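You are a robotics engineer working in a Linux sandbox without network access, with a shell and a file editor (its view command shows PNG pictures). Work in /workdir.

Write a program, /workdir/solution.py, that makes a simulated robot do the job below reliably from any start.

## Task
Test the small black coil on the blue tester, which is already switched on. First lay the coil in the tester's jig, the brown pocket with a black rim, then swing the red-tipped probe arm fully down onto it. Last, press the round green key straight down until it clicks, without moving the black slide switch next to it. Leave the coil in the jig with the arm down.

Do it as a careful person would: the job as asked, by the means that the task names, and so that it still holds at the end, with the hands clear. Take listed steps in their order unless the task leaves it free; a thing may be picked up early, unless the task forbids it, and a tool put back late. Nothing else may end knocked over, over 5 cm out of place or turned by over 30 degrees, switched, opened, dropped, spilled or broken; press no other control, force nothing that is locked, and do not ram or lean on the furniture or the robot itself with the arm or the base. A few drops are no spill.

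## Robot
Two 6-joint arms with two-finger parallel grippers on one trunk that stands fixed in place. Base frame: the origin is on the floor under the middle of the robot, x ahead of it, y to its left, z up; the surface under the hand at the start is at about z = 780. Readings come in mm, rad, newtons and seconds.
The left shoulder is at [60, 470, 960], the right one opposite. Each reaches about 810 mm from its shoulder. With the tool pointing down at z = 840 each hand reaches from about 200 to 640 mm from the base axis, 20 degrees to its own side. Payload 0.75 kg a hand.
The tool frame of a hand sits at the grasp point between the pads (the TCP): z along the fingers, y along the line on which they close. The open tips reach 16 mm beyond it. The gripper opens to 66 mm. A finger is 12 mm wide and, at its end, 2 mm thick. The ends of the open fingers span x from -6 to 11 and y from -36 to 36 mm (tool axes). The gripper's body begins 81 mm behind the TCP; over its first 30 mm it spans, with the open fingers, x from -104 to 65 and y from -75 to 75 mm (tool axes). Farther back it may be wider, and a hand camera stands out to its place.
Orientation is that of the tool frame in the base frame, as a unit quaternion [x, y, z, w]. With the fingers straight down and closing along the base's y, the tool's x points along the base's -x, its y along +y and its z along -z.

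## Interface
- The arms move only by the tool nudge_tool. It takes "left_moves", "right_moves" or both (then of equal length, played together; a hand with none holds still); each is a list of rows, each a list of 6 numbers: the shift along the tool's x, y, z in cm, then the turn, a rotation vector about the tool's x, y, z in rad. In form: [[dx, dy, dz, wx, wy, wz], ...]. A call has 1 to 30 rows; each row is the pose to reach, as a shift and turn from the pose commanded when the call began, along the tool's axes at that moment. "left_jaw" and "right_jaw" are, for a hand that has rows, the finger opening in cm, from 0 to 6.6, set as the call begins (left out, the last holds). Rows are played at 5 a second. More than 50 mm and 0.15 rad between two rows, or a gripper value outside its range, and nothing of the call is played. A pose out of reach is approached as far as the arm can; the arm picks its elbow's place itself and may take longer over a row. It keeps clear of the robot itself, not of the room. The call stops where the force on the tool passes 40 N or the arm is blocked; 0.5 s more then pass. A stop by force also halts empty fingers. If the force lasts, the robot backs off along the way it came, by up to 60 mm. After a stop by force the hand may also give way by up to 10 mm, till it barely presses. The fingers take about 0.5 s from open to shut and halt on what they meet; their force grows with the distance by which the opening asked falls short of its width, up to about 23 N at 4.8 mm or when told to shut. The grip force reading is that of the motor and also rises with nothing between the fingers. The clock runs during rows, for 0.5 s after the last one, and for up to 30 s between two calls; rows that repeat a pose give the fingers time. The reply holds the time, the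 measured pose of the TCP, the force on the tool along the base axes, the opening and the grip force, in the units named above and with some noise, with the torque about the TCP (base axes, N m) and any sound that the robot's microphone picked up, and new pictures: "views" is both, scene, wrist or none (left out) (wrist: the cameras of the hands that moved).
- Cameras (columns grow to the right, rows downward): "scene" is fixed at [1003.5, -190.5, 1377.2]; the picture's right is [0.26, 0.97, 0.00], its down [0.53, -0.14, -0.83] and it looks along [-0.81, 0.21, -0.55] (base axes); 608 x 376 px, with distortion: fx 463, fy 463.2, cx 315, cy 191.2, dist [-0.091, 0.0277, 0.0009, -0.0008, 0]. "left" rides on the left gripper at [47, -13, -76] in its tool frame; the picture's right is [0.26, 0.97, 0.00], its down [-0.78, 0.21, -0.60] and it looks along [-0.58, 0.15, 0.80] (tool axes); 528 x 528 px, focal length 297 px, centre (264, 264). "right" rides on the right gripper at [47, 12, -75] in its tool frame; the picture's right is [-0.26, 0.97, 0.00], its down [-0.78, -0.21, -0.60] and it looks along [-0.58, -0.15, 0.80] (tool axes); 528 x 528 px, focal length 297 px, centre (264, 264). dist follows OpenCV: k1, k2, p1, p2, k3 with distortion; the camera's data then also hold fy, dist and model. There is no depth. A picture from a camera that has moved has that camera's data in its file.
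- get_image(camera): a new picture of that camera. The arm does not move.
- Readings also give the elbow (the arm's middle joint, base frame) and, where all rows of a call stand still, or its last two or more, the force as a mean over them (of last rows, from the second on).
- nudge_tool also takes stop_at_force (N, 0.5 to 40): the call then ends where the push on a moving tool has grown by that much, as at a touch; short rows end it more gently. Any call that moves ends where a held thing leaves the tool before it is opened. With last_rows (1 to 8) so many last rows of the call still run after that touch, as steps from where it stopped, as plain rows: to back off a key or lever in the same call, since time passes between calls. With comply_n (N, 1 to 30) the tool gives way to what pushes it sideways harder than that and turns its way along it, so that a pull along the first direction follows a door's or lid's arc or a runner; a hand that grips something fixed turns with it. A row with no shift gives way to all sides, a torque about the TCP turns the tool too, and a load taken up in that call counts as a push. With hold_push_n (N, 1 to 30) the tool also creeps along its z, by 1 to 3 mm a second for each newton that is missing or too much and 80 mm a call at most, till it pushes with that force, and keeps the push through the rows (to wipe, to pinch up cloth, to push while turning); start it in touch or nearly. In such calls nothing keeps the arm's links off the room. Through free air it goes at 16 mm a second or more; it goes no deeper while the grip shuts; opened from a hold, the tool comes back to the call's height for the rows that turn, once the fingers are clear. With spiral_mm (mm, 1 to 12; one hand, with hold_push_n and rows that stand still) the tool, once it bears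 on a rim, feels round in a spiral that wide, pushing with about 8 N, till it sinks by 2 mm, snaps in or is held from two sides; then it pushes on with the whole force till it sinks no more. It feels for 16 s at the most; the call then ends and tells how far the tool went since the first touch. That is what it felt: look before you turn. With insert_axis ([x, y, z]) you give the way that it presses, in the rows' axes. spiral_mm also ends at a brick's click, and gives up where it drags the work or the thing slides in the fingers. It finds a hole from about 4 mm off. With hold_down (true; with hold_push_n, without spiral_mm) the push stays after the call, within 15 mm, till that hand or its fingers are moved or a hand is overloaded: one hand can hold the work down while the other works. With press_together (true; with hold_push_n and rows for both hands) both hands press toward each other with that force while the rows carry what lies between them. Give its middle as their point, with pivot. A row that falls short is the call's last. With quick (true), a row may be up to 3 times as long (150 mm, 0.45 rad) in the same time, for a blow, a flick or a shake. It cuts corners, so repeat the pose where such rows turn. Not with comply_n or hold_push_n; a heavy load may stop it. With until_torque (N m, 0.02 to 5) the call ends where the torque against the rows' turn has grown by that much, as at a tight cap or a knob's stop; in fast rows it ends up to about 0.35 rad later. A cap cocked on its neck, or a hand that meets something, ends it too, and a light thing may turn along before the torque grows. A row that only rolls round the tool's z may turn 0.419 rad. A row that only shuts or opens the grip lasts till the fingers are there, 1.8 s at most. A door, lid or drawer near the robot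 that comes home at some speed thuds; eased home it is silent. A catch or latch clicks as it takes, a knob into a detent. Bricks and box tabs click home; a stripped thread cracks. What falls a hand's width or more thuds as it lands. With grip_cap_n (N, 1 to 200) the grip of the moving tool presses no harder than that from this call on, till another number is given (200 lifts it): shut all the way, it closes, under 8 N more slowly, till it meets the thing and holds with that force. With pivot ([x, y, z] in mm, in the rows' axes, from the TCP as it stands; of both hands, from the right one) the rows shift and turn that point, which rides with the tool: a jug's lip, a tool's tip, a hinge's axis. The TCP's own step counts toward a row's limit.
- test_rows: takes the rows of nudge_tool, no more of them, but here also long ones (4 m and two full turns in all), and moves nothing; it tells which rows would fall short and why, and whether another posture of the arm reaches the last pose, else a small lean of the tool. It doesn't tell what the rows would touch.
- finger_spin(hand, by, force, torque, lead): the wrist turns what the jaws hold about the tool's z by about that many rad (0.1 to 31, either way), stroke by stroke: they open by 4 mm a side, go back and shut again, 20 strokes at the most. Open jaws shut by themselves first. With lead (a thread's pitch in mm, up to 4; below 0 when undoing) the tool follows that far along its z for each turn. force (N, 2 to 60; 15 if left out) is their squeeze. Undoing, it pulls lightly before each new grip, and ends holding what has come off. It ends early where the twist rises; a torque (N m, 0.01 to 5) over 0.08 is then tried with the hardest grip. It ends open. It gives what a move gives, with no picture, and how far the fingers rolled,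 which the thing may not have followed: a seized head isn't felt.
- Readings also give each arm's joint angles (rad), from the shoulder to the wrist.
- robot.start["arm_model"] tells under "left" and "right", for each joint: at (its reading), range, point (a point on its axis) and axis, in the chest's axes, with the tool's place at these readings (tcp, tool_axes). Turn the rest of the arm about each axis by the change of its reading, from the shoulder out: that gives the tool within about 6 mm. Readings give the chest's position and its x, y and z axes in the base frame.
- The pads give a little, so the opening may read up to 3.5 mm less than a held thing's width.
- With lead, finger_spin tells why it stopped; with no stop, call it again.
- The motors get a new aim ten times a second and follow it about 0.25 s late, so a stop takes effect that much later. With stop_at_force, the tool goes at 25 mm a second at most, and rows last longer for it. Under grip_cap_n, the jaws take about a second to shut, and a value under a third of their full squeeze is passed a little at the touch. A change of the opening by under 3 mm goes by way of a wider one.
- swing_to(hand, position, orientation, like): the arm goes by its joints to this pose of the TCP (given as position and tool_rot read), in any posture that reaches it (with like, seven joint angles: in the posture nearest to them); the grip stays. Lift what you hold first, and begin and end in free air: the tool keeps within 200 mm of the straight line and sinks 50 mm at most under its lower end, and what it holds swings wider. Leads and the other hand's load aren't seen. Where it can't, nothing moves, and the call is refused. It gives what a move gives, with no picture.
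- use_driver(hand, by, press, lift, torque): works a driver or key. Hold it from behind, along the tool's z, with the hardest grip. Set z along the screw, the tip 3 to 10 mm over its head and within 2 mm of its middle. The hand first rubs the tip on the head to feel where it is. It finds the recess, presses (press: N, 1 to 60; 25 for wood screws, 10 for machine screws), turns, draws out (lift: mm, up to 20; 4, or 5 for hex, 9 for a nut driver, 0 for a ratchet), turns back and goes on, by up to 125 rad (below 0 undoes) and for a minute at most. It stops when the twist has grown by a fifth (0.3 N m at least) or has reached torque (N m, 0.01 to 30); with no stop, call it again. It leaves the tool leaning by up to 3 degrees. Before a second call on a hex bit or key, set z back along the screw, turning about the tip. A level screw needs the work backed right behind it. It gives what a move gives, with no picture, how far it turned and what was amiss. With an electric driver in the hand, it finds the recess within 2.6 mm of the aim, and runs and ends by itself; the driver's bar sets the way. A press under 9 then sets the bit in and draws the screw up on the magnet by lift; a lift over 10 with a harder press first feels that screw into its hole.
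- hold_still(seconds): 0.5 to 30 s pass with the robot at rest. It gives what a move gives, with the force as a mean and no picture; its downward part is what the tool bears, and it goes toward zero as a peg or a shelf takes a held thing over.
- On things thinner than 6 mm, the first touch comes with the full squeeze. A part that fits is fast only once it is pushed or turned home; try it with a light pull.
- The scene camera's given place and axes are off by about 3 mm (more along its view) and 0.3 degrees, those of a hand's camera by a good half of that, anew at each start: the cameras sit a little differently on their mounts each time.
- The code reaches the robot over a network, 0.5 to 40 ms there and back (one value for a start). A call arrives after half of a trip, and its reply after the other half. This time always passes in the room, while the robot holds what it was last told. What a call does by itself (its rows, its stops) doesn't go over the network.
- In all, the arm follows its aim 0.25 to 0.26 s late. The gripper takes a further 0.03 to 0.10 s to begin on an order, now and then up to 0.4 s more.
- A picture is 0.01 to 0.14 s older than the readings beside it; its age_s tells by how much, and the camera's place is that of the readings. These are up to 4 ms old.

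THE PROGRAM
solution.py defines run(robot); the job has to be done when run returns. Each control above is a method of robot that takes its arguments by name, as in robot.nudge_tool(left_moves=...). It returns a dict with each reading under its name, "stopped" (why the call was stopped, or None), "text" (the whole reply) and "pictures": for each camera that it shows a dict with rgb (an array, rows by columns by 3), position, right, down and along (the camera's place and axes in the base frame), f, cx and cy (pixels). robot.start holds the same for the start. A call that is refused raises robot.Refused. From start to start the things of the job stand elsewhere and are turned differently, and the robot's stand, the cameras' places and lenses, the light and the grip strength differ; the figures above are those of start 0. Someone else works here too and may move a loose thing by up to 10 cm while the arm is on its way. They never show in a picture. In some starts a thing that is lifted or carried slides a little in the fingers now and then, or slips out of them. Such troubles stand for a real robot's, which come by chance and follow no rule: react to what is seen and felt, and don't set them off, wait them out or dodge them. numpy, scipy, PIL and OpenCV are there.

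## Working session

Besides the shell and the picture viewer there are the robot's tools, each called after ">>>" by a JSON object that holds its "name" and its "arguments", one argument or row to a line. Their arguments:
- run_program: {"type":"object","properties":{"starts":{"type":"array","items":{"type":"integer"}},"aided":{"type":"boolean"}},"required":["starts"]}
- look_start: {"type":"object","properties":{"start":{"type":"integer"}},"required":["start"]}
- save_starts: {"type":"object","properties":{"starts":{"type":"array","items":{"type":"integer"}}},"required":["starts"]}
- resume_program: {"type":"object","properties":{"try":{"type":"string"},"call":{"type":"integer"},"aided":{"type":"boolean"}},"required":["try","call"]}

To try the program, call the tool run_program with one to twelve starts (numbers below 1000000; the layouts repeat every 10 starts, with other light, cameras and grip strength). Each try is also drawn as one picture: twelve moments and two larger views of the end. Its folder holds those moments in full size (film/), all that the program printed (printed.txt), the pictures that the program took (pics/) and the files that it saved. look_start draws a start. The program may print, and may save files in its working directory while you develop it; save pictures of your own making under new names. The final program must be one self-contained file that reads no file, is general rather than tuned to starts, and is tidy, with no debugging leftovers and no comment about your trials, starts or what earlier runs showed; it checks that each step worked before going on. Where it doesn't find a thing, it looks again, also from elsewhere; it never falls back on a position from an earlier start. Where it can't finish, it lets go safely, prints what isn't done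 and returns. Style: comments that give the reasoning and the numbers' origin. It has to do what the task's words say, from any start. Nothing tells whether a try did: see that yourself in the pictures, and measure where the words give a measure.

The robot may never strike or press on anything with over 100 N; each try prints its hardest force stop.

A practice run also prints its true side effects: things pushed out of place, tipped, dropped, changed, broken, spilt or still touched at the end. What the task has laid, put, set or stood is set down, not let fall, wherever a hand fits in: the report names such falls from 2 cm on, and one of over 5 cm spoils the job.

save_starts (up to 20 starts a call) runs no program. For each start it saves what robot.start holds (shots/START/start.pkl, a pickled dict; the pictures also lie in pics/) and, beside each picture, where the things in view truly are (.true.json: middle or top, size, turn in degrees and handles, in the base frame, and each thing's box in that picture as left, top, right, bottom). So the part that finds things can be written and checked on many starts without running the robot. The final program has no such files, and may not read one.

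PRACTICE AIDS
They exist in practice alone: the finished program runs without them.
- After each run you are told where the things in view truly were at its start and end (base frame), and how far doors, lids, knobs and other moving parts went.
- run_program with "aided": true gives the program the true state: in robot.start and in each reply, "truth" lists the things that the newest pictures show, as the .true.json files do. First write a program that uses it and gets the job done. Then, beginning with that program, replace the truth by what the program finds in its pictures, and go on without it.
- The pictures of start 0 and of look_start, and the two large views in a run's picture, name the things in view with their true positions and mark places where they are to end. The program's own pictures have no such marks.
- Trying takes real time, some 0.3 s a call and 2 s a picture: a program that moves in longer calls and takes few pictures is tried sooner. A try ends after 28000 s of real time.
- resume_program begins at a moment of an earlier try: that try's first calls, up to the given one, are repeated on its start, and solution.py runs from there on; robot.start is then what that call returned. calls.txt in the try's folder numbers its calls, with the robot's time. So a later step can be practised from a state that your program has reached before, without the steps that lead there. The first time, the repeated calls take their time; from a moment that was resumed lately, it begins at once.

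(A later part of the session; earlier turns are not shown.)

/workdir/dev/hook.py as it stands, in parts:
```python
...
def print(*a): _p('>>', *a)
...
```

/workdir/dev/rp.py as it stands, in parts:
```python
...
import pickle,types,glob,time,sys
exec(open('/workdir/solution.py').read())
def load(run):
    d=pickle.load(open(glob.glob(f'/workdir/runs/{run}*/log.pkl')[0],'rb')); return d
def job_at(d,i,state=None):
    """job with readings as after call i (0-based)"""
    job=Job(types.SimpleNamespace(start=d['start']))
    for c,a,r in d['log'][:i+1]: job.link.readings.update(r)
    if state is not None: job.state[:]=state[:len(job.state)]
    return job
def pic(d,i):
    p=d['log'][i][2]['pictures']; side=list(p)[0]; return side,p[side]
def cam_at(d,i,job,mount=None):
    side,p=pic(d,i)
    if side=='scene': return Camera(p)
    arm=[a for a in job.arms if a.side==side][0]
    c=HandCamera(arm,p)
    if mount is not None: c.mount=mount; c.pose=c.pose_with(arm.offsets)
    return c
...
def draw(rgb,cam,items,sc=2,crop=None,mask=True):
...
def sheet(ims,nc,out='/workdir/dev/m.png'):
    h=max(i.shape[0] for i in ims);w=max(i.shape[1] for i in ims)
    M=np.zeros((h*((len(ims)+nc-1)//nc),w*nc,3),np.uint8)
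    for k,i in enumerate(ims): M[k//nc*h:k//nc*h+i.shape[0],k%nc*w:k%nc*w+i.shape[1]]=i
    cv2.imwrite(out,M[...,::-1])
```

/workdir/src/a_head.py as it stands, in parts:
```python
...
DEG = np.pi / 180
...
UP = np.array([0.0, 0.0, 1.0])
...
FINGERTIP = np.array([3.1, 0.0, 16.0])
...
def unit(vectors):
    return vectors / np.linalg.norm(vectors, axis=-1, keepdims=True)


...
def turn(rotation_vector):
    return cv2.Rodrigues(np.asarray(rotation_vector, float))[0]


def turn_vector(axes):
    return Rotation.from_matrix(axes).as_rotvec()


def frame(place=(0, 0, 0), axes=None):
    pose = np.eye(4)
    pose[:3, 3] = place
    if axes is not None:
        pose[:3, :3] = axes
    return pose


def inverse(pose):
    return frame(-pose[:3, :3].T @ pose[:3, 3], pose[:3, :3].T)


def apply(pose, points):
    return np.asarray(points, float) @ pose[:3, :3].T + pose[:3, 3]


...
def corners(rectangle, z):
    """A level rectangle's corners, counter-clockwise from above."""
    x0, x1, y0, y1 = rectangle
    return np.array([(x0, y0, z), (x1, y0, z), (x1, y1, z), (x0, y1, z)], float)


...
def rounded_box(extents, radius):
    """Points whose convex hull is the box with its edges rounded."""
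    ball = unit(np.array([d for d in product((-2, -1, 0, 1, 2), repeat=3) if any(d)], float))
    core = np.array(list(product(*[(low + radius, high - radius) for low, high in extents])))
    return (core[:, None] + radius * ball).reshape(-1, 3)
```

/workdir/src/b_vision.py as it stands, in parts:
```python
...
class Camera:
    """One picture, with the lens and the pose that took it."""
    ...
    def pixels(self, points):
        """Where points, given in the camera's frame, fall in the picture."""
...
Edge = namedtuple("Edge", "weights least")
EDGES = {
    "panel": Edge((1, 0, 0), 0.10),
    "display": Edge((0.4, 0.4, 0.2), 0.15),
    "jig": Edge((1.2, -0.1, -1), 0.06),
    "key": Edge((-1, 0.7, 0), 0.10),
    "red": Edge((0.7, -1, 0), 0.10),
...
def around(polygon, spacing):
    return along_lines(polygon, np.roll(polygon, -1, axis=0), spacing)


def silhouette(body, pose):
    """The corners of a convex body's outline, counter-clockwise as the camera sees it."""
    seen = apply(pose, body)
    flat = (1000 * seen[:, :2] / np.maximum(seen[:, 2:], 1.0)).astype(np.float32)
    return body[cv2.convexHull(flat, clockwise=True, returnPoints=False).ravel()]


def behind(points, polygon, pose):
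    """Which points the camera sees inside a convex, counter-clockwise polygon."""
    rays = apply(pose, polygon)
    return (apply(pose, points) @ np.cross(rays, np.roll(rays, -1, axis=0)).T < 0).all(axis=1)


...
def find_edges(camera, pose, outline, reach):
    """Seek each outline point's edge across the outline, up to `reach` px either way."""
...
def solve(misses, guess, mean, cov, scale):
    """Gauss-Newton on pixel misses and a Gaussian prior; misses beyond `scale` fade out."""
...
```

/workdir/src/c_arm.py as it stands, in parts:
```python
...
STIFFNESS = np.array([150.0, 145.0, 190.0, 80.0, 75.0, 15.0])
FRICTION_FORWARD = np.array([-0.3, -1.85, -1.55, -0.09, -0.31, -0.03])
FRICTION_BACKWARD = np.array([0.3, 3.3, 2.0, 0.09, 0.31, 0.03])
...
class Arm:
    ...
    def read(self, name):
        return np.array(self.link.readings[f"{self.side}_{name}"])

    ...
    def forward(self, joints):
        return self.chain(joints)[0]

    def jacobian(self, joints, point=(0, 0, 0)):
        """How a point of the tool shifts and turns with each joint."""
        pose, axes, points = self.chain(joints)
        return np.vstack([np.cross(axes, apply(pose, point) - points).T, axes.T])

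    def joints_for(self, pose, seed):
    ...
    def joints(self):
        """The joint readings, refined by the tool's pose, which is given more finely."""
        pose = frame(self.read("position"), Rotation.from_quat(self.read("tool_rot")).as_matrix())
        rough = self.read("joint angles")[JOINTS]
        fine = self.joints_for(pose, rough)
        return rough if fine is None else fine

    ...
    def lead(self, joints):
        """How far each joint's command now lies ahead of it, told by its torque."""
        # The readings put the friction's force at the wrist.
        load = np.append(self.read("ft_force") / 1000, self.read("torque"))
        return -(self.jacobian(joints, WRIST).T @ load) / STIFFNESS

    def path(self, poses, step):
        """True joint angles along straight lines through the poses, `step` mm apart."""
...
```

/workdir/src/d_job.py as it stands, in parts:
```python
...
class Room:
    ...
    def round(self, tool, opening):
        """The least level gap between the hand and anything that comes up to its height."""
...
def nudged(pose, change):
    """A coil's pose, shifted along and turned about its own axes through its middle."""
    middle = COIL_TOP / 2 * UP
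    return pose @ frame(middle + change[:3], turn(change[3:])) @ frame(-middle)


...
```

```bash
cd /workdir && grep -E 'coil |>>' runs/007_start2/log.txt | cut -c1-150 | sed 's/array//g' | head -70
```

```text
  [7] coil 84 {'black': 1.0, 'brass': 0.75, 'copper': 1.0} (([ 270.64, -202.44,  780.  ]), ([-0.05, -0.  , 59.37])) 
>> jig grip None -inf
>> ferry right (3.141592653589793, 0.3490658503988659) 24.968994140625 [290. -80. 780.] 89.83173640666526
  [10] coil 79 {'black': 1.0, 'brass': 0.68, 'copper': 0.85} (([ 275.47, -198.95,  780.02]), ([-0.06, -0.02, 59.62])) 
  [14] coil 74 {'black': 0.96, 'brass': 0.54, 'copper': 0.85} (([ 277.19, -196.06,  780.03]), ([-0.06,  0.03, 59.72])) 
  [16] coil 71 {'black': 0.87, 'brass': 0.5, 'copper': 0.85} (([ 278.07, -194.88,  780.03]), ([-0.04,  0.04, 60.16])) 
  [32] coil 86 {'black': 1.0, 'brass': 1.0, 'copper': 1.0} (([295.12, -87.18, 780.  ]), ([-0.01, -0.01, 89.61])) 
>> jig grip None -inf
>> ferry right (3.141592653589793, 0) 63.9224853515625 [300. -70. 780.] 90.18432599227987
  [36] coil 77 {'black': 0.91, 'brass': 0.75, 'copper': 0.95} (([293.33, -78.34, 780.  ]), ([-0.03,  0.03, 90.21])) 
  [38] coil 65 {'black': 0.96, 'brass': 0.27, 'copper': 0.8} (([293.76, -79.06, 780.01]), ([ 0.01, -0.02, 89.34])) 
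  [41] coil 72 {'black': 0.87, 'brass': 0.67, 'copper': 0.85} (([294.02, -78.91, 780.  ]), ([ 0.02, -0.01, 89.56])) 
  [53] coil 85 {'black': 0.98, 'brass': 1.0, 'copper': 1.0} (([300.83, -77.31, 780.  ]), ([-0.01, -0.02, 90.61])) 
>> jig grip None -inf
>> ferry right (3.141592653589793, 0) 52.93798828125 [310. -70. 780.] 90.19938493110526
  [57] coil 18 {'black': 0.29, 'brass': 0.04, 'copper': 0.2} (([301.09, -74.44, 780.  ]), ([  0.02,   0.01, 103.61])) 
  [57] coil 79 {'black': 0.91, 'brass': 0.75, 'copper': 1.0} (([299.75, -67.33, 779.99]), ([-0.04,  0.03, 90.74])) 
  [60] coil 0 {} (([299.75, -67.33, 780.  ]), ([ 0.  ,  0.  , 90.74])) 
  [60] coil 0 {} (([302., -82., 780.]), ([0., 0., 0.])) 
  [60] coil 10 {'black': 0.24} (([256.43, -73.24, 780.  ]), ([-0.  ,  0.01, 90.92])) 
  [60] coil 29 {'black': 0.35, 'brass': 0.65} (([454.63, 264.91, 780.  ]), ([ 0.01,  0.01, 79.84])) 
  [60] coil 24 {'black': 0.81, 'brass': 0.3} (([502.38, 381.88, 780.01]), ([-0.01,  0.02, 10.61])) 
>> the coil is no longer where it was
  [64] coil 47 {'black': 0.6, 'brass': 0.73} (([615.95, 269.75, 780.  ]), ([ -0.  ,  -0.01, 111.53])) 
  [64] coil 39 {'black': 0.56, 'brass': 0.55} (([510.38, 173.08, 780.  ]), ([0.  , 0.01, 6.69])) 
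  [64] coil 21 {'black': 0.26, 'brass': 0.11, 'copper': 0.35} (([ 479.18, -105.04,  780.  ]), ([ -0.  ,   0.  , 128.71])) 
  [64] coil 33 {'black': 0.44, 'brass': 0.47} (([ 546.51, -115.06,  780.  ]), ([ 0.01,  0.  , 84.17])) 
  [66] coil 27 {'black': 0.54, 'brass': 0.03, 'copper': 0.2} (([388.18,  -7.55, 780.01]), ([ 0.  ,  0.  , -0.39])) 
  [66] coil 41 {'black': 0.63, 'brass': 0.6} (([532.01, -79.51, 780.  ]), ([0.01, 0.  , 9.1 ])) 
  [66] coil 37 {'black': 0.55, 'brass': 0.53} (([629.69,  31.14, 780.  ]), ([-0.01, -0.01, 31.93])) 
  [66] coil 42 {'black': 0.8, 'brass': 0.12} (([653.24, -63.34, 779.99]), ([-0.02, -0.  , 25.05])) 
  [69] coil 25 {'black': 0.47, 'brass': 0.17} (([579.1 , 567.74, 780.  ]), ([ -0.01,  -0.  , 166.82])) 
  [69] coil 29 {'black': 0.5, 'brass': 0.29} (([619.95, 389.67, 780.  ]), ([0.  , 0.02, 1.3 ])) 
  [69] coil 18 {'black': 0.33, 'brass': 0.14} (([528.16, 337.72, 780.  ]), ([ -0.01,  -0.01, 150.99])) 
  [69] coil 27 {'black': 0.4, 'brass': 0.36} (([618.53, 473.9 , 780.  ]), ([ 0.01,  0.01, -0.72])) 
  [72] coil 23 {'black': 0.21, 'brass': 0.14, 'copper': 0.5} (([241.1 , -75.58, 780.  ]), ([-0.  , -0.01, 36.93])) 
  [72] coil 33 {'black': 0.55, 'brass': 0.18, 'copper': 0.1} (([ 595.01, -121.05,  780.  ]), ([-0.  ,  0.  , -5.81])) 
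  [72] coil 28 {'black': 0.34, 'brass': 0.65} (([671.93,  56.89, 780.  ]), ([ 0.  ,  0.01, 21.55])) 
  [72] coil 22 {'black': 0.25, 'brass': 0.37} (([698.14, 163.59, 780.  ]), ([  0.  ,   0.01, -23.83])) 
  [74] coil 36 {'black': 0.6, 'brass': 0.32} (([607.61, 251.87, 780.  ]), ([ 0.01,  0.  , 81.75])) 
  [74] coil 22 {'black': 0.33, 'brass': 0.29} (([ 532.89, -106.4 ,  780.  ]), ([ 0.  , -0.01, 36.22])) 
  [74] coil 34 {'black': 0.49, 'brass': 0.33, 'copper': 0.1} (([507.13, 172.78, 780.  ]), ([ -0.02,   0.  , 134.43])) 
  [74] coil 18 {'black': 0.31, 'brass': 0.11, 'copper': 0.1} (([377.64, -10.89, 780.  ]), ([ 0.  , -0.  , 98.25])) 
  [77] coil 35 {'black': 0.59, 'brass': 0.29} (([580.74,  49.54, 780.  ]), ([  0.  ,   0.01, 167.89])) 
  [77] coil 23 {'black': 0.39, 'brass': 0.18} (([681.62, 156.99, 780.  ]), ([ 0.  , -0.01, 69.58])) 
  [77] coil 29 {'black': 0.42, 'brass': 0.41} (([ 588.28, -122.45,  780.  ]), ([ -0.01,  -0.01, 129.8 ])) 
  [77] coil 16 {'black': 0.33} (([ 618.27, -225.63,  780.  ]), ([  0.  ,  -0.  , -11.87])) 
  [80] coil 27 {'black': 0.36, 'brass': 0.19, 'copper': 0.3} (([ 493.28, -369.89,  780.  ]), ([ -0.01,  -0.02, 107.6 ])) 
  [80] coil 31 {'black': 0.61, 'brass': 0.23, 'copper': 0.3} (([ 546.83, -266.07,  780.  ]), ([-0.  , -0.01, 11.97])) 
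  [80] coil 14 {'black': 0.33} (([ 497.11, -324.  ,  780.  ]), ([-0.  , -0.  , 15.24])) 
  [80] coil 35 {'black': 0.39, 'brass': 0.46, 'copper': 0.3} (([ 530.7 , -364.58,  780.  ]), ([ 0.  ,  0.01, 10.12])) 
  [83] coil 25 {'black': 0.37, 'brass': 0.31} (([675.05, 292.16, 780.  ]), ([ 0.  , -0.  , 73.16])) 
  [83] coil 19 {'black': 0.23, 'brass': 0.35} (([709.44, 159.56, 780.  ]), ([ 0.  ,  0.  , 41.24])) 
  [83] coil 26 {'black': 0.44, 'brass': 0.08, 'copper': 0.25} (([500.68, 388.83, 780.  ]), ([-0.  , -0.01, -3.83])) 
  [83] coil 35 {'black': 0.58, 'brass': 0.35} (([502.39, 478.05, 780.  ]), ([ 0.  , -0.  , 88.06])) 
  [86] coil 32 {'black': 0.4, 'brass': 0.24, 'copper': 0.35} (([ 558.47, -269.4 ,  780.  ]), ([ -0. ,  -0. , -10.2])) 
  [86] coil 40 {'black': 0.76, 'brass': 0.12} (([658.34,  63.16, 780.  ]), ([ 0.01,  0.  , 45.53])) 
  [86] coil 23 {'black': 0.35, 'brass': 0.16, 'copper': 0.1} (([ 505.92, -123.51,  780.  ]), ([-0.  ,  0.01, 97.5 ])) 
  [86] coil 46 {'black': 0.59, 'brass': 0.41, 'copper': 0.45} (([641.99, -72.79, 780.  ]), ([-0.01, -0.  , 47.57])) 
  [89] coil 34 {'black': 0.37, 'brass': 0.42, 'copper': 0.3} (([600.69, 314.56, 780.  ]), ([  0.  ,   0.  , 107.45])) 
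  [89] coil 26 {'black': 0.24, 'brass': 0.67} (([687.02, 294.74, 780.  ]), ([ 0.  , -0.  , 37.91])) 
  [89] coil 30 {'black': 0.22, 'brass': 0.57, 'copper': 0.2} (([508.21, 327.44, 780.  ]), ([  0. ,   0. , 102.1])) 
  [89] coil 17 {'black': 0.28, 'brass': 0.18} (([387.33, 310.99, 780.  ]), ([ -0.  ,  -0.01, 155.31])) 
>> the coil is not to be seen
  [94] coil 26 {'black': 0.56, 'copper': 0.2} (([390.46,  -7.27, 780.01]), ([ 0.  , -0.  , -1.28])) 
  [94] coil 28 {'black': 0.4, 'brass': 0.33, 'copper': 0.1} (([582.94, -17.37, 780.  ]), ([ 0.  ,  0.01, -6.64])) 
  [94] coil 39 {'black': 0.62, 'brass': 0.47} (([530.81, -78.18, 780.  ]), ([-0.01, -0.  , 25.38])) 
  [94] coil 32 {'black': 0.67, 'copper': 0.15} (([650.86, -64.05, 780.  ]), ([  0.  ,  -0.  , 115.64])) 
  [96] coil 84 {'black': 1.0, 'brass': 0.79, 'copper': 0.95} (([233.  , -75.28, 780.  ]), ([-0.  , -0.03, 91.47])) 
>> jig grip Grip(arm=<<run_path>.Arm object at 0x7f46bd34e3c0>, turn=4.71238898038469, lean=0.3490658503988659) 99.0
```

```bash
cd /workdir && cat > dev/t2.py <<'E'
exec(open('dev/rp.py').read())
ims=[]
for run,i,j in (('007_start7',74,67),('007_start8',60,54)):
    d=load(run)
    st=[n for k,t,n in d['notes'] if k==j][-1]['state']; print((st[:12]/DEG).round(1),st[12:15])
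    job=job_at(d,i,st); c=cam_at(d,i,job,[n for k,t,n in d['notes'] if k==i][0]['mount'])
    ims.append(draw(pic(d,i)[1]['rgb'],c,[(job.tester,tester_outline)],1))
d=load('007_start2')
for i in (71,95,61):
    if d['log'][i][0]=='get_image': ims.append(pic(d,i)[1]['rgb'])
d=load('007_start7'); ims.append(pic(d,91)[1]['rgb'])
sheet(ims,3)
E
python3 dev/t2.py
```

```text
(no output)
```

View /workdir/dev/m.png

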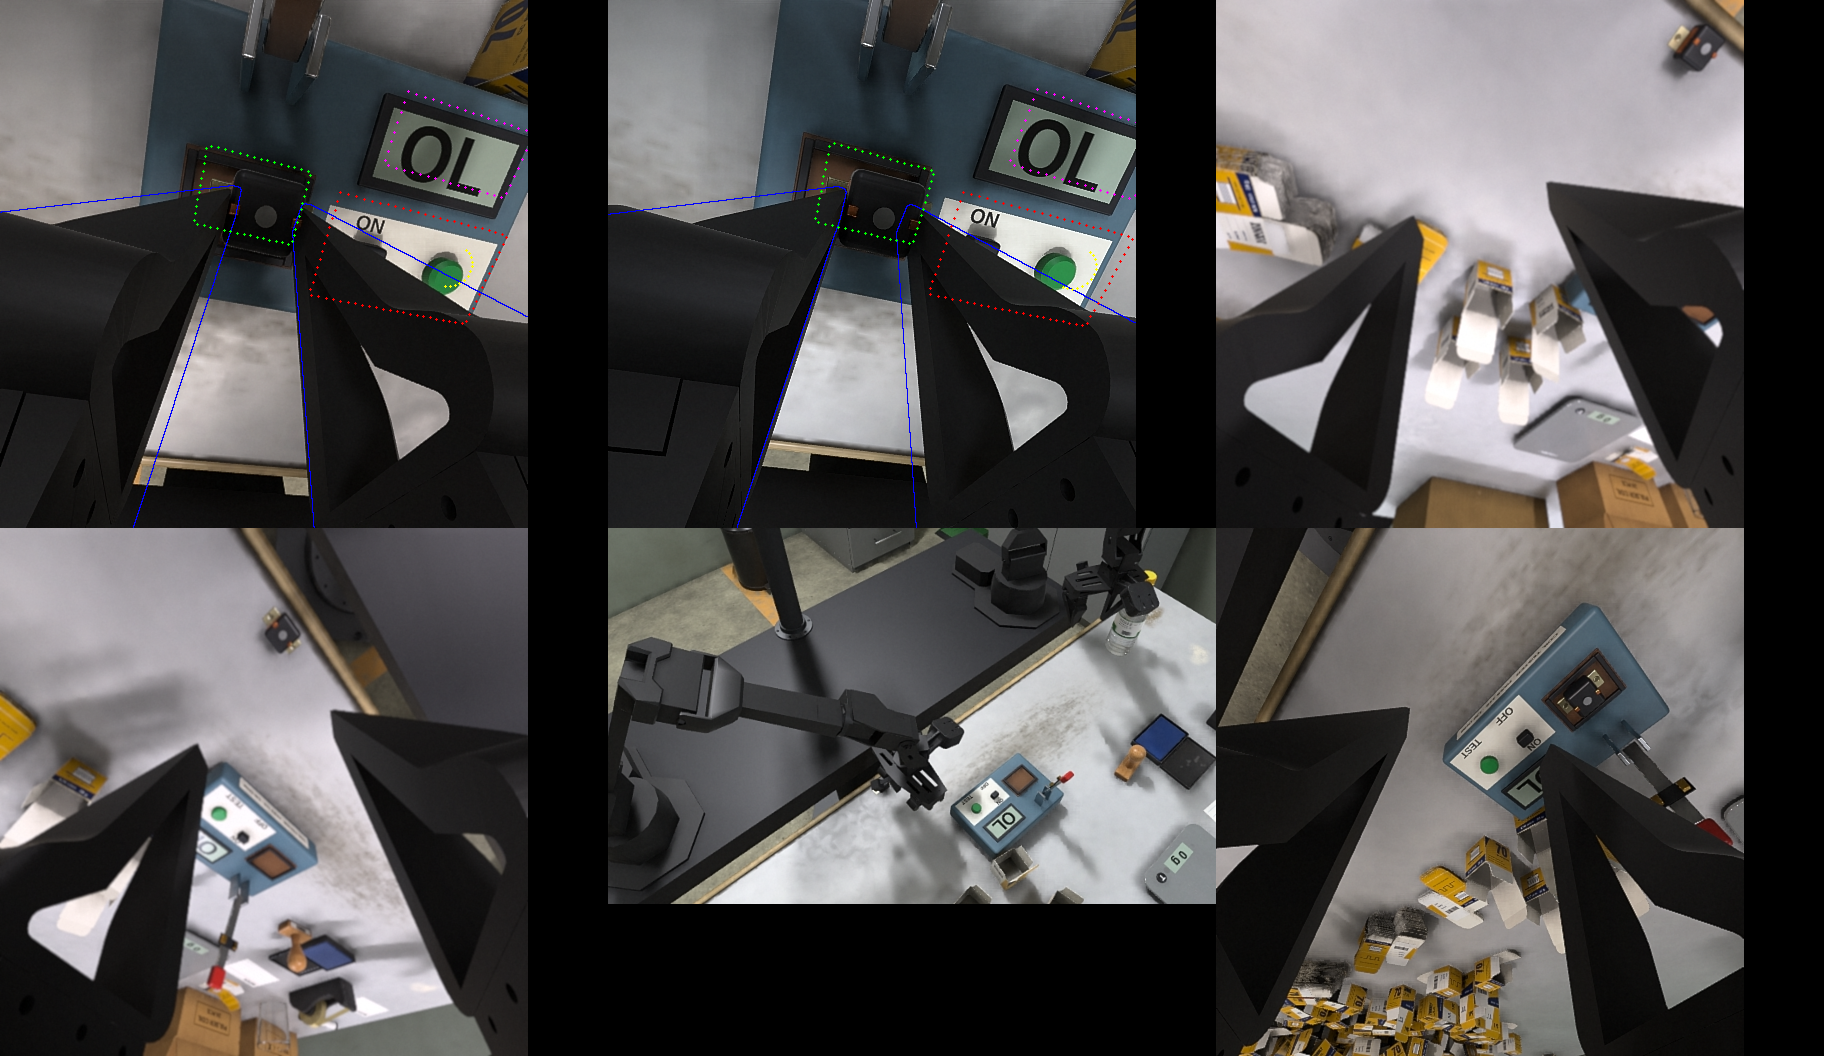

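```bash
cd /workdir && cat > dev/t3.py <<'E'
exec(open('dev/rp.py').read())
for run,side in (('007_start1','left'),('007_start4','right')):
    d=load(run); job=job_at(d,-1); arm=[a for a in job.arms if a.side==side][0]
    q=arm.joints(); cmd=arm.forward(q+arm.lead(q)); print(run)
    for i,(c,a,r) in enumerate(d['log']):
        job.link.readings.update(r)
        if c=='nudge_tool' and side+'_moves' in a:
            m=np.array(a[side+'_moves'][-1]); cmd=cmd@frame(m[:3]*10,turn(m[3:]))
            q=arm.joints(); est=arm.forward(q+arm.lead(q))
            if i<75: print(i+1,len(a[side+'_moves']),(est[:3,3]-cmd[:3,3]).round(1),(turn_vector(est[:3,:3]@cmd[:3,:3].T)/DEG).round(1),a.get(side+'_jaw',''))
E
python3 dev/t3.py | awk 'NR<75'
```

```text
(no output)
```

```bash
cd /workdir && python3 dev/t3.py; python3 -c "
exec(open('dev/rp.py').read())
print('ok')"; python3 dev/t2.py
```

```text
(no output)
```

```bash
cd /workdir && sed -i "s|^exec(open('/workdir/solution.py').read())|exec(open('/workdir/solution.py').read()); globals().pop('print',None)|" dev/rp.py && python3 dev/t3.py | awk 'NR<70'; python3 dev/t2.py
```

```text
007_start1
2 9 [-2.3 -0.9  1.3] [-0.5  0.2  0.3] 
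9 10 [-2.2  0.6  1. ] [-0.1  0.2  0.3] 
12 6 [ 0.4  1.1 -1.3] [-0.   0.2  0.1] 4.6
13 20 [ 2.4  0.8 -3.7] [ 0.7 -0.1  0.7] 
14 8 [ 0.8  1.8 -2. ] [ 0.6 -0.3 -0.3] 
16 5 [ 0.2  1.2 -1.8] [0.6 0.  0.1] 
18 3 [ 1.   2.5 -5.5] [0.6 0.2 0.1] 
19 1 [ 0.1  2.9 -6.5] [ 1.1  0.1 -0.1] 
20 1 [-1.8  1.7 -6.5] [ 1.1 -0.2 -0.3] 
22 6 [ 1.   3.9 -9.2] [ 1.  -0.2 -0. ] 0.0
23 2 [ 0.8  0.6 -3.5] [0.6 0.2 0.4] 
25 14 [-0.4  1.2 -2.2] [ 0.1  0.5 -0.4] 
27 3 [-1.3  1.7 -2.9] [ 0.3  0.5 -0.5] 
29 1 [-0.4  0.5 -0.4] [0.2 0.2 0.1] 
30 1 [-1.  -0.5 -0.1] [ 0.2 -0.   0.2] 
31 1 [ 1.  -0.2  0.6] [0.  0.2 0.2] 
33 3 [-1.6  1.5 -3.1] [ 0.6  0.7 -0.2] 
35 6 [ 1.2  2.4 -2.4] [0.2 0.5 0.3] 3.6
36 4 [ 0.2  1.5 -3. ] [0.1 0.3 0.4] 
38 9 [ 0.   1.9 -3.3] [0.5 0.9 0.3] 
40 5 [-0.7 -0.5 -2.3] [ 0.3  0.5 -0.1] 
41 1 [ 0.   0.6 -2.3] [-0.   0.4  0.3] 
42 1 [ 0.4  1.1 -1.6] [ 0.2  0.3 -0. ] 
44 3 [-0.7 -0.5 -3.5] [ 0.6  0.5 -0.4] 
45 1 [-0.7  0.2 -3.2] [ 0.6  0.6 -0.1] 
46 1 [ 0.9  1.  -2.6] [0.2 0.4 0.3] 
48 6 [  1.8   4.9 -14.8] [1.1 1.4 0.8] 0.0
49 6 [1.1 0.5 1.8] [-0.3  0.2  0.6] 
51 6 [ 2.   2.7 -2.5] [0.4 0.3 0.7] 
53 6 [ 1.7  2.1 -0.3] [ 0.2 -0.1  0.6] 
55 15 [-1.4  5.2 -9.1] [1.2 0.8 0.4] 
57 6 [ 0.2  1.1 -0.8] [0.2 0.6 0.6] 3.6
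58 4 [ 0.4  0.5 -0.5] [0.1 0.3 0.2] 
60 20 [ 0.1  0.8 -0.3] [ 0.2  0.4 -0.1] 
61 20 [-1.3  0.5 -0.6] [-0.4  0.4  0. ] 
62 1 [-1.1 -0.3  0.8] [-0.5  0.3 -0.5] 
007_start4
3 8 [-1.5  0.9 -0.8] [-0.  -0.2  0. ] 
6 6 [-0.4  4.3 -0.2] [0.3 0.1 0.5] 
8 6 [ 0.8  1.2 -1.7] [0.3 0.6 0.3] 4.6
9 8 [-0.7  1.2 -0.5] [0.1 0.5 0.2] 
11 5 [-0.4  3.7  2.2] [ 0.3 -0.1  0.2] 
12 1 [0.2 3.3 1.9] [ 0.5 -0.   0.4] 
13 1 [0.8 3.4 0.7] [0.3 0.5 0.4] 
15 2 [ 0.   1.1 -1.3] [ 0.1  0.7 -0.4] 
17 6 [-5.3  0.9 -7.6] [-0.3  1.2  0.2] 0.0
18 2 [ 0.8  4.2 -0.2] [0.5 0.4 0.5] 
20 10 [-1.7  2.3  0.2] [-0.2  0.3  0.4] 
22 3 [-2.6  2.3 -2. ] [-0.2  0.1  0.5] 
23 6 [-2.   0.5  6. ] [-0.2  0.1  0.2] 3.6
24 4 [-0.   1.1 -1.1] [-0.1 -0.   0.4] 
26 15 [1.4 1.5 0.6] [0.6 0.1 0.3] 
33 6 [ 2.4  0.4 -2. ] [0.3 0.8 0.4] 4.6
34 14 [-1.7  0.8 -1.9] [-0.   0.3  0.3] 
36 5 [-1.   0.6 -0.4] [-0.3  0.2 -0. ] 
38 3 [-1.3  0.2 -1.1] [ 0.   0.3 -0.1] 
40 1 [-1.5  0.4 -1.9] [-0.2  0.2  0.2] 
41 6 [0.2 2.2 1.1] [ 0.4  0.1 -0.1] 0.0
42 2 [-0.2  2.3  0.8] [-0.1  0.2  0.4] 
44 2 [-0.8  1.2  0.6] [ 0.1 -0.1  0.4] 
46 3 [-1.7  1.  -0.6] [-0.1 -0.1  0.3] 
47 6 [0.5 1.1 9.2] [ 0.2 -0.4 -0. ] 3.6
48 4 [0.1 1.  0.7] [ 0.2 -0.2  0.5] 
50 15 [-0.8  1.6 -0.8] [0.6 0.2 0.7] 
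54 6 [ 0.8  1.2 -2.1] [0.9 0.3 0.2] 4.6
55 20 [-0.5 -0.   1.7] [ 0.4 -0.1  0.1] 
56 20 [-1.5  0.1  0.8] [-0.   0.1  0.4] 
57 2 [ 0.4 -0.3  1.6] [-0.   0.1 -0.1] 
[-1.2 -0.4  0.   3.6  1.  -3.5 -0.6 -0.3 -0.2  1.2 -0.7  0.7] [426.04  20.12   0.03]
[-0.4  0.2  0.2  0.5 -0.8  3.4 -0.7 -0.3 -0.4  1.8 -0.1  0.1] [427.12  65.23   0.  ]
```

```bash
cd /workdir && cat > dev/t4.py <<'E'
exec(open('dev/rp.py').read())
import os
R=[]
for run in sorted(glob.glob('runs/00[67]_*')):
  d=load(os.path.basename(run))
  for side in ('left','right'):
    job=job_at(d,-1); arm=[a for a in job.arms if a.side==side][0]
    q0=arm.joints(); cmd=arm.forward(q0); rows=[]
    for i,(c,a,r) in enumerate(d['log']):
        job.link.readings.update(r)
        if c=='nudge_tool' and side+'_moves' in a:
            ms=np.array(a[side+'_moves']); P=[cmd]+[cmd@frame(m[:3]*10,turn(m[3:])) for m in ms]; cmd=P[-1]
            q=arm.joints(); qc=arm.joints_for(cmd,q); qp=arm.joints_for(P[-2],q)
            if qc is None or qp is None: continue
            z=apply(arm.forward(q),FINGERTIP)[2]
            R.append((run,side,i,z,q-q0,qc-qp,q-qc,-arm.lead(q),len(ms),arm.jacobian(q,FINGERTIP)[:3])); q0=q
pickle.dump(R,open('dev/R.pkl','wb'))
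for j in range(6):
  for sg in (1,-1):
    S=[r for r in R if r[3]>850 and r[4][j]*sg>0.02 and r[5][j]*sg>0.002]
    e=np.array([r[6][j] for r in S])*1000; l=np.array([r[7][j] for r in S])*1000
    print(j,sg,len(S),'q-cmd mrad %.1f sd %.2f | by torque %.1f sd %.2f | corr %.2f | model %.1f'%(e.mean(),e.std(),l.mean(),l.std(),np.corrcoef(e,l)[0,1],1000*(FRICTION_FORWARD if sg>0 else FRICTION_BACKWARD)[j]/STIFFNESS[j]))
E
python3 dev/t4.py
```

```text
0 1 120 q-cmd mrad -6.1 sd 4.99 | by torque -1.4 sd 1.76 | corr -0.02 | model -2.0
0 -1 188 q-cmd mrad 0.1 sd 3.89 | by torque 1.1 sd 1.43 | corr 0.02 | model 2.0
1 1 163 q-cmd mrad -12.3 sd 5.31 | by torque -12.8 sd 2.68 | corr -0.31 | model -12.8
1 -1 187 q-cmd mrad 17.6 sd 9.21 | by torque 18.5 sd 5.26 | corr 0.85 | model 22.8
2 1 181 q-cmd mrad -6.7 sd 5.32 | by torque -8.6 sd 1.45 | corr -0.04 | model -8.2
2 -1 151 q-cmd mrad 11.8 sd 8.73 | by torque 9.5 sd 2.40 | corr 0.15 | model 10.5
3 1 42 q-cmd mrad -0.6 sd 6.76 | by torque -1.1 sd 0.46 | corr 0.27 | model -1.1
3 -1 39 q-cmd mrad 3.3 sd 8.82 | by torque 1.2 sd 0.41 | corr 0.24 | model 1.1
4 1 137 q-cmd mrad -5.2 sd 5.31 | by torque -4.2 sd 1.26 | corr 0.17 | model -4.1
4 -1 85 q-cmd mrad 6.6 sd 5.06 | by torque 4.4 sd 1.18 | corr 0.26 | model 4.1
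5 1 75 q-cmd mrad -9.6 sd 5.29 | by torque -1.2 sd 2.65 | corr 0.15 | model -2.0
5 -1 72 q-cmd mrad 2.4 sd 6.34 | by torque 0.9 sd 2.42 | corr 0.29 | model 2.0
```

```bash
cd /workdir && cat > dev/t5.py <<'E'
exec(open('dev/rp.py').read())
import os
ALL=[]
for run in sorted(glob.glob('runs/00[67]_*')):
  d=load(os.path.basename(run))
  for side in ('left','right'):
    job=job_at(d,-1); arm=[a for a in job.arms if a.side==side][0]
    cmd=arm.forward(arm.joints()); E=[]; held=False
    for i,(c,a,r) in enumerate(d['log']):
        job.link.readings.update(r)
        if c=='nudge_tool' and side+'_moves' in a:
            m=np.array(a[side+'_moves'][-1]); cmd=cmd@frame(m[:3]*10,turn(m[3:]))
            q=arm.joints(); est=arm.forward(q+arm.lead(q)); z=apply(arm.forward(q),FINGERTIP)[2]
            free=(arm.opening>30 and z>805) or z>950
            E.append((free,*(est[:3,3]-cmd[:3,3]),*(turn_vector(est[:3,:3]@cmd[:3,:3].T)/DEG),*cmd[:3,3],len(a[side+'_moves'])))
    E=np.array(E); f=E[:,0]>0
    if f.sum()<10: continue
    # constant transform
    w=E[f,4:7].mean(0); res=E[:,1:7].copy(); res[:,3:]-=w; res[:,:3]-=np.cross(w*DEG,E[:,7:10]); res[:,:3]-=res[f,:3].mean(0)
    print(run[5:],side,f.sum(),'mean',E[f,1:7].mean(0).round(1),'sd',res[f].std(0).round(2))
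    ALL.append((f,res,E[:,10]))
for lag in (1,2,3,5,8,15,25):
    D=np.vstack([(res[lag:]-res[:-lag])[f[lag:]&f[:-lag]] for f,res,n in ALL if len(f)>lag]); print(lag,len(D),(D.std(0)/2**.5).round(2))
for lo,hi in ((1,1),(2,5),(6,10),(11,30)):
    D=np.vstack([res[f&(n>=lo)&(n<=hi)] for f,res,n in ALL]); print('rows',lo,hi,len(D),D.std(0).round(2))
E
python3 dev/t5.py
```

```text
006_start0 left 19 mean [-0.9 -0.3 -2.8  0.3  0.4 -0.1] sd [1.04 1.25 1.58 0.4  0.24 0.26]
007_start1 left 20 mean [-0.5  0.1 -2.3  0.2  0.4  0. ] sd [1.08 0.77 1.12 0.37 0.25 0.3 ]
007_start2 left 30 mean [-0.5  0.1 -0.3 -0.2 -0.1  0.1] sd [1.14 1.46 2.35 0.39 0.3  0.31]
007_start2 right 35 mean [-0.5  0.2 -0.7  0.4  0.   0.1] sd [1.57 1.45 1.98 0.36 0.26 0.29]
007_start3 left 12 mean [ 0.2  0.4 -0.8  0.   0.  -0.1] sd [1.9  1.68 1.99 0.42 0.17 0.24]
007_start3 right 37 mean [-1.   0.2 -0.4  0.1  0.3 -0. ] sd [1.73 1.35 1.99 0.42 0.17 0.28]
007_start4 left 26 mean [ 0.1 -0.6 -0.9  0.3  0.   0. ] sd [1.19 1.37 2.99 0.46 0.29 0.24]
007_start4 right 24 mean [-0.   0.2 -0.2  0.1  0.2  0. ] sd [0.87 1.21 1.4  0.39 0.24 0.27]
007_start5 left 23 mean [ 0.4  0.7 -1.4  0.3  0.  -0. ] sd [1.64 1.46 3.27 0.42 0.34 0.32]
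007_start5 right 22 mean [-0.2 -0.1  0.   0.1  0.1  0.1] sd [1.44 1.17 1.07 0.3  0.18 0.25]
007_start7 left 38 mean [-0.2 -0.1 -1.7 -0.3  0.2 -0.1] sd [1.39 1.57 2.56 0.51 0.26 0.28]
007_start7 right 39 mean [-0.1  0.2 -0.   0.3 -0.   0.1] sd [1.31 1.31 2.16 0.37 0.31 0.33]
007_start8 left 44 mean [-0.3  0.3 -1.6 -0.1  0.2  0.1] sd [1.08 1.37 1.83 0.4  0.28 0.27]
007_start8 right 36 mean [-0.7  0.2 -0.2  0.6  0.2  0. ] sd [0.85 1.41 1.38 0.29 0.23 0.33]
007_start9 left 39 mean [ 0.4 -0.  -1.8 -0.   0.   0. ] sd [1.24 1.49 2.23 0.54 0.29 0.32]
007_start9 right 22 mean [-0.7  0.2  0.4  0.3  0.1 -0. ] sd [1.08 1.13 1.25 0.31 0.22 0.34]
1 409 [1.27 1.36 1.8  0.32 0.23 0.3 ]
2 362 [1.32 1.42 1.99 0.38 0.27 0.32]
3 317 [1.29 1.47 1.96 0.41 0.26 0.32]
5 244 [1.31 1.36 2.1  0.41 0.26 0.3 ]
8 215 [1.29 1.41 2.16 0.42 0.27 0.29]
15 206 [1.28 1.5  2.2  0.44 0.28 0.3 ]
25 136 [1.38 1.41 2.19 0.44 0.25 0.31]
rows 1 1 42 [1.14 1.12 1.82 0.44 0.18 0.28]
rows 2 5 142 [1.28 1.45 2.02 0.37 0.24 0.33]
rows 6 10 209 [1.28 1.37 2.25 0.41 0.29 0.25]
rows 11 30 73 [1.4  1.29 1.67 0.44 0.23 0.32]
```

```bash
cd /workdir && cat > dev/t6.py <<'E'
exec(open('dev/rp.py').read())
import os
C=[]
for run in sorted(glob.glob('runs/00[567]_*')):
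  d=load(os.path.basename(run))
  for i,t,n in d['notes']:
    if t=='coil' and n['share']['copper']>0.7 and n['share']['black']>.8:
        job=job_at(d,i,n['state'][:15]); cam=cam_at(d,i,job,n['mount'])
        C.append(dict(run=run,i=i,pic=pic(d,i)[1],open=cam.open,rel=inverse(cam.pose)@n['obj']))
pickle.dump(C,open('dev/C.pkl','wb')); print(len(C))
def eye(c): return inverse(c['rel'])[:3,3]
C.sort(key=lambda c:np.linalg.norm(eye(c)))
sel=C[:60:8]+sorted(C,key=lambda c:-abs(unit(eye(c))[0]))[:4]+sorted(C,key=lambda c:-abs(unit(eye(c))[1]))[:3]
ims=[]
for c in sel:
    cam=Camera(c['pic']); p=cam.pixels(apply(c['rel'],(0,0,10))); r=int(26*cam.focal[0]/c['rel'][2,3])
    im=cv2.getRectSubPix(c['pic']['rgb'],(2*r,2*r),tuple(map(float,p)))
    im=(255*(cv2.resize(im,(300,300),interpolation=cv2.INTER_CUBIC)/255.)**0.55).astype(np.uint8); cv2.putText(im,str(eye(c).round()),(2,12),0,.45,(255,255,0),1); ims.append(im)
sheet(ims,5)
E
python3 dev/t6.py; python3 -c "
import json;d=json.load(open('/workdir/shots/0/pics/000_scene.true.json'))
d=d if isinstance(d,list) else d.get('things',d)
for t in d[:6]: print(t)"
```

```text
111
{'name': 'pulser coil', 'centre': [469.0, -238.0, 790.0], 'size': [38.0, 24.0, 20.0], 'yaw': 68.0, 'tilt': 0, 'foot_top_z': [780.0, 800.0], 'box': [191, 318, 216, 336]}
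{'name': 'tester jig', 'top': [457.0, 115.0, 822.0], 'size': [45.0, 33.0], 'yaw': -90.0}
{'name': 'probe arm', 'centre': [526.0, 115.0, 910.0], 'handles': [[534.0, 115.0, 937.0]], 'moves': 'turns', 'axis': [0.0, 1.0, 0.0], 'pivot': [511.0, 115.0, 850.0], 'now': 105.0, 'shut_open': [0.0, 105.0], 'box': [416, 239, 440, 280]}
{'name': 'test key', 'centre': [447.0, 12.0, 824.0], 'moves': 'slides', 'axis': [0.0, 0.0, -1.0], 'now': -0.0, 'shut_open': [0.0, 4.0], 'box': [341, 271, 352, 280]}
{'name': 'tester switch', 'centre': [450.0, 55.0, 825.0], 'moves': 'slides', 'axis': [1.0, 0.0, 0.0], 'now': 16.0, 'shut_open': [0.0, 16.0], 'box': [366, 266, 375, 275]}
{'name': 'coil tester', 'centre': [471.0, 70.0, 818.0], 'size': [180.0, 120.0, 76.0], 'yaw': -90.0, 'tilt': 0, 'foot_top_z': [780.0, 856.0], 'box': [324, 250, 445, 324]}
```

View /workdir/dev/m.png

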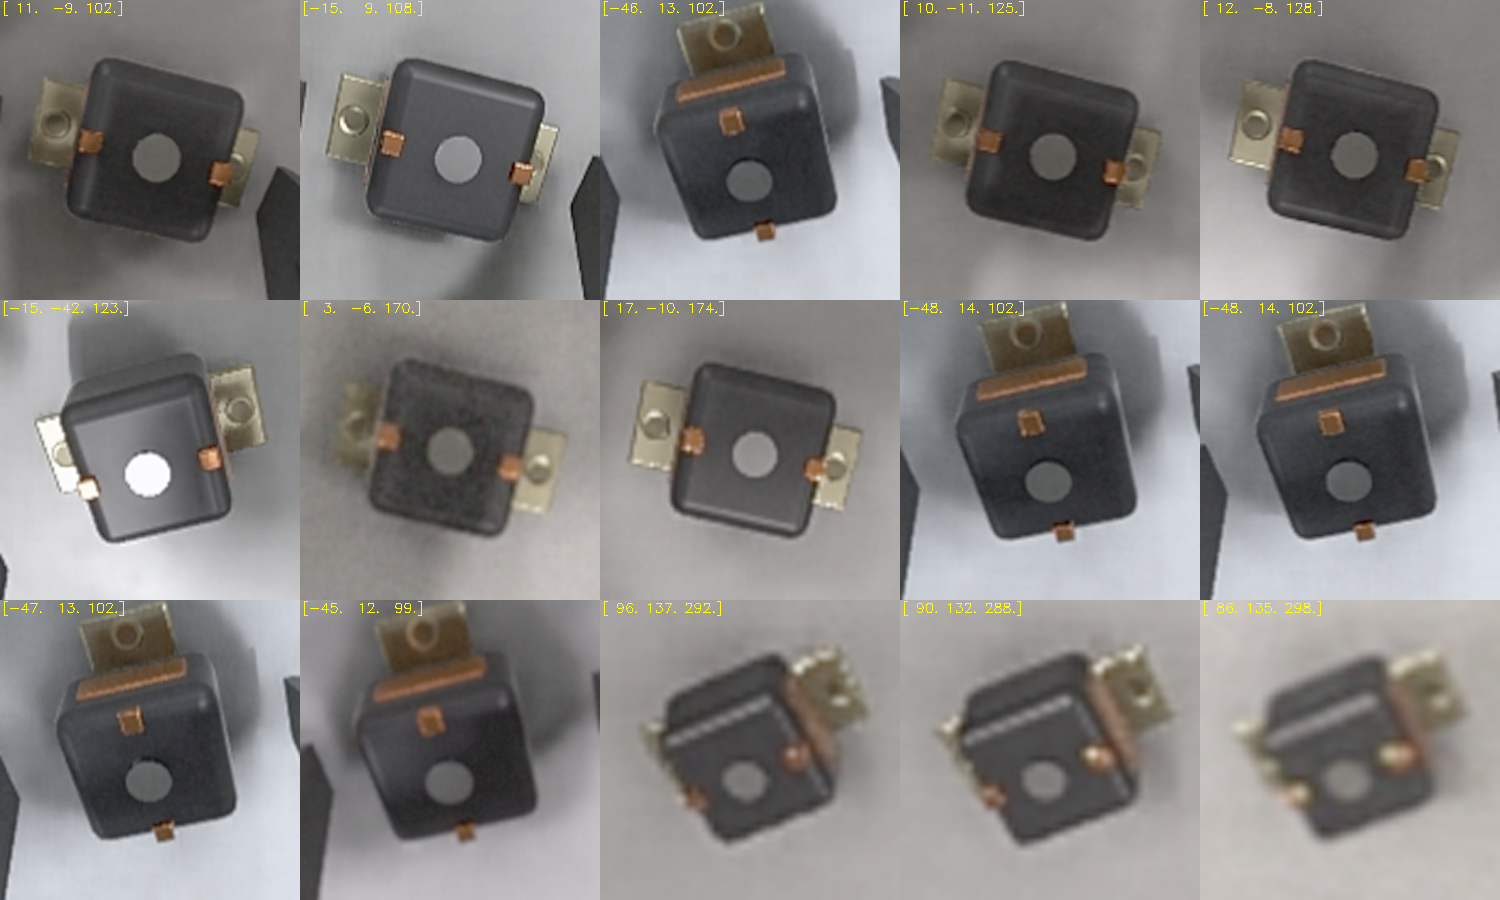

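```bash
cd /workdir && cat > dev/ba_coil2.py <<'E'
exec(open('dev/rp.py').read())
C=pickle.load(open('dev/C.pkl','rb'))
EDGES['core']=Edge((0.4,0.4,0.2),0.06)
names='bx by z0 z1 rad sx sy st tx th tz dr dz'.split()
p0=np.array([11,12,1.5,18.5,2.5,19,7,1.3,9.5,1.5,20,3.7,18.6])
sig=np.array([1,.02,.5,2,1,.02,1,.3,1,.5,.02,1,2])
ang=np.arange(12)*np.pi/6; sp=np.column_stack([np.cos(ang),np.sin(ang),0*ang])
def outl(p,pose):
    bx,by,z0,z1,rad,sx,sy,st,tx,th,tz,dr,dz=p
    block=silhouette(rounded_box(((-bx,bx),(-by,by),(z0,z1)),rad),pose); strip=silhouette(corners((-sx,sx,-sy,sy),st),pose)
    o=[]
    for kind,poly,other in(('black',block,strip),('brass',strip,block)):
        a,b=around(poly,2); f=~behind(a,other,pose); o.append((kind,a[f],b[f]))
    for x in(-tx,tx):
        top=(x-th,x+th,-th,th); o.append(('copper',*around(silhouette(np.vstack([corners(top,tz),corners(top,z1)]),pose),1.5)))
    o.append(('core',dr*sp+(0,0,dz),np.cross(UP,sp)))
    return o
def polys(p,pose):
    bx,by,z0,z1,rad,sx,sy,st,tx,th,tz,dr,dz=p
    a=np.arange(48)*np.pi/24
    P=[silhouette(rounded_box(((-bx,bx),(-by,by),(z0,z1)),rad),pose),silhouette(corners((-sx,sx,-sy,sy),st),pose)]
    for x in(-tx,tx):
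        top=(x-th,x+th,-th,th); P.append(silhouette(np.vstack([corners(top,tz),corners(top,z1)]),pose))
    P.append(np.column_stack([dr*np.cos(a),dr*np.sin(a),dz+0*a])); return P
cams=[]
for c in C:
    if c['rel'][2,3]>200 and len(cams)%2: continue
    cam=Camera(c['pic']); cam.open=c['open']; cams.append([cam,c['rel'].copy(),c['rel'].copy(),np.zeros(6),0.])
def sd(poly,pts):
    poly=poly.astype(np.float32).reshape(-1,1,2)
    return np.array([cv2.pointPolygonTest(poly,(float(x),float(y)),True) for x,y in pts])
p=p0.copy()
for it in range(5):
    H=np.diag(1/sig**2); g=H@(p-p0); back=[]; tot=[]
    for c in cams:
        cam,rel0,_,x,b=c; pose=nudged(rel0,x); O=outl(p,pose); E=[]
        for part in O:
            if len(part[1])==0: E.append(np.zeros((0,2))); continue
            E.append(find_edges(cam,pose,[part],3)[1])
        def res(v):
            pose=nudged(rel0,v[13:19]); return np.concatenate([sd(cam.pixels(apply(pose,P))*1.0,e)+v[19]*(1 if k else -1)*0 for k,(P,e) in enumerate(zip(polys(v[:13],pose),E))])
        v=np.concatenate([p,x,[b]]); r=res(v); h=np.array([.05]*13+[.05,.05,.2,.002,.002,.002])
        J=np.column_stack([(res(v+np.eye(20)[k]*h[k])-res(v-np.eye(20)[k]*h[k]))/2/h[k] for k in range(19)])
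        w=1/(1+(r/.6)**2)/.6**2; A=J.T*w@J; a=J.T*w@r; pr=1/np.array([5,5,5,.02,.02,.1])**2
        Axx=A[13:,13:]+np.diag(pr); ax=a[13:]+pr*x; K=np.linalg.inv(Axx)
        H+=A[:13,:13]-A[:13,13:]@K@A[13:,:13]; g+=a[:13]-A[:13,13:]@K@ax; back.append((K,ax,A[13:,:13])); tot.append(r)
    dp=-np.linalg.solve(H,g); p+=dp
    for c,(K,ax,Axp) in zip(cams,back): c[3]=c[3]-K@(ax+Axp@dp)
    print(it,np.median(np.abs(np.concatenate(tot))).round(3),dict(zip(names,p.round(2).tolist())))
X=np.array([c[3] for c in cams]); D=np.array([c[1][2,3] for c in cams])
for lo,hi in((0,125),(125,150),(150,200),(200,500)): m=(D>lo)&(D<hi); print(lo,hi,m.sum(),X[m,:3].mean(0),X[m,:3].std(0))
E
time python3 dev/ba_coil2.py
```

```text
0 0.384 {'bx': 11.23, 'by': 11.93, 'z0': 1.1, 'z1': 18.48, 'rad': 2.82, 'sx': 19.05, 'sy': 6.91, 'st': 1.3, 'tx': 9.56, 'th': 1.47, 'tz': 20.0, 'dr': 3.32, 'dz': 20.01}
1 0.24 {'bx': 11.3, 'by': 11.91, 'z0': 0.91, 'z1': 18.49, 'rad': 2.92, 'sx': 19.06, 'sy': 6.84, 'st': 1.29, 'tx': 9.58, 'th': 1.46, 'tz': 20.0, 'dr': 3.32, 'dz': 20.02}
2 0.217 {'bx': 11.32, 'by': 11.91, 'z0': 0.75, 'z1': 18.49, 'rad': 2.96, 'sx': 19.07, 'sy': 6.78, 'st': 1.25, 'tx': 9.59, 'th': 1.46, 'tz': 20.0, 'dr': 3.32, 'dz': 20.02}
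3 0.214 {'bx': 11.33, 'by': 11.9, 'z0': 0.64, 'z1': 18.49, 'rad': 2.98, 'sx': 19.07, 'sy': 6.73, 'st': 1.24, 'tx': 9.59, 'th': 1.46, 'tz': 20.0, 'dr': 3.32, 'dz': 20.01}
4 0.213 {'bx': 11.33, 'by': 11.9, 'z0': 0.57, 'z1': 18.5, 'rad': 2.99, 'sx': 19.07, 'sy': 6.69, 'st': 1.23, 'tx': 9.59, 'th': 1.45, 'tz': 20.0, 'dr': 3.32, 'dz': 20.01}
0 125 32 [-0.02 -0.01  0.15] [0.18 0.09 0.46]
125 150 16 [-0.02  0.02  0.37] [0.2  0.07 0.64]
150 200 31 [-0.12 -0.01  0.87] [0.25 0.11 0.9 ]
200 500 29 [-0.07 -0.05  1.4 ] [0.38 0.41 1.96]
real	0m13.676s
user	0m13.518s
sys	0m0.295s
```

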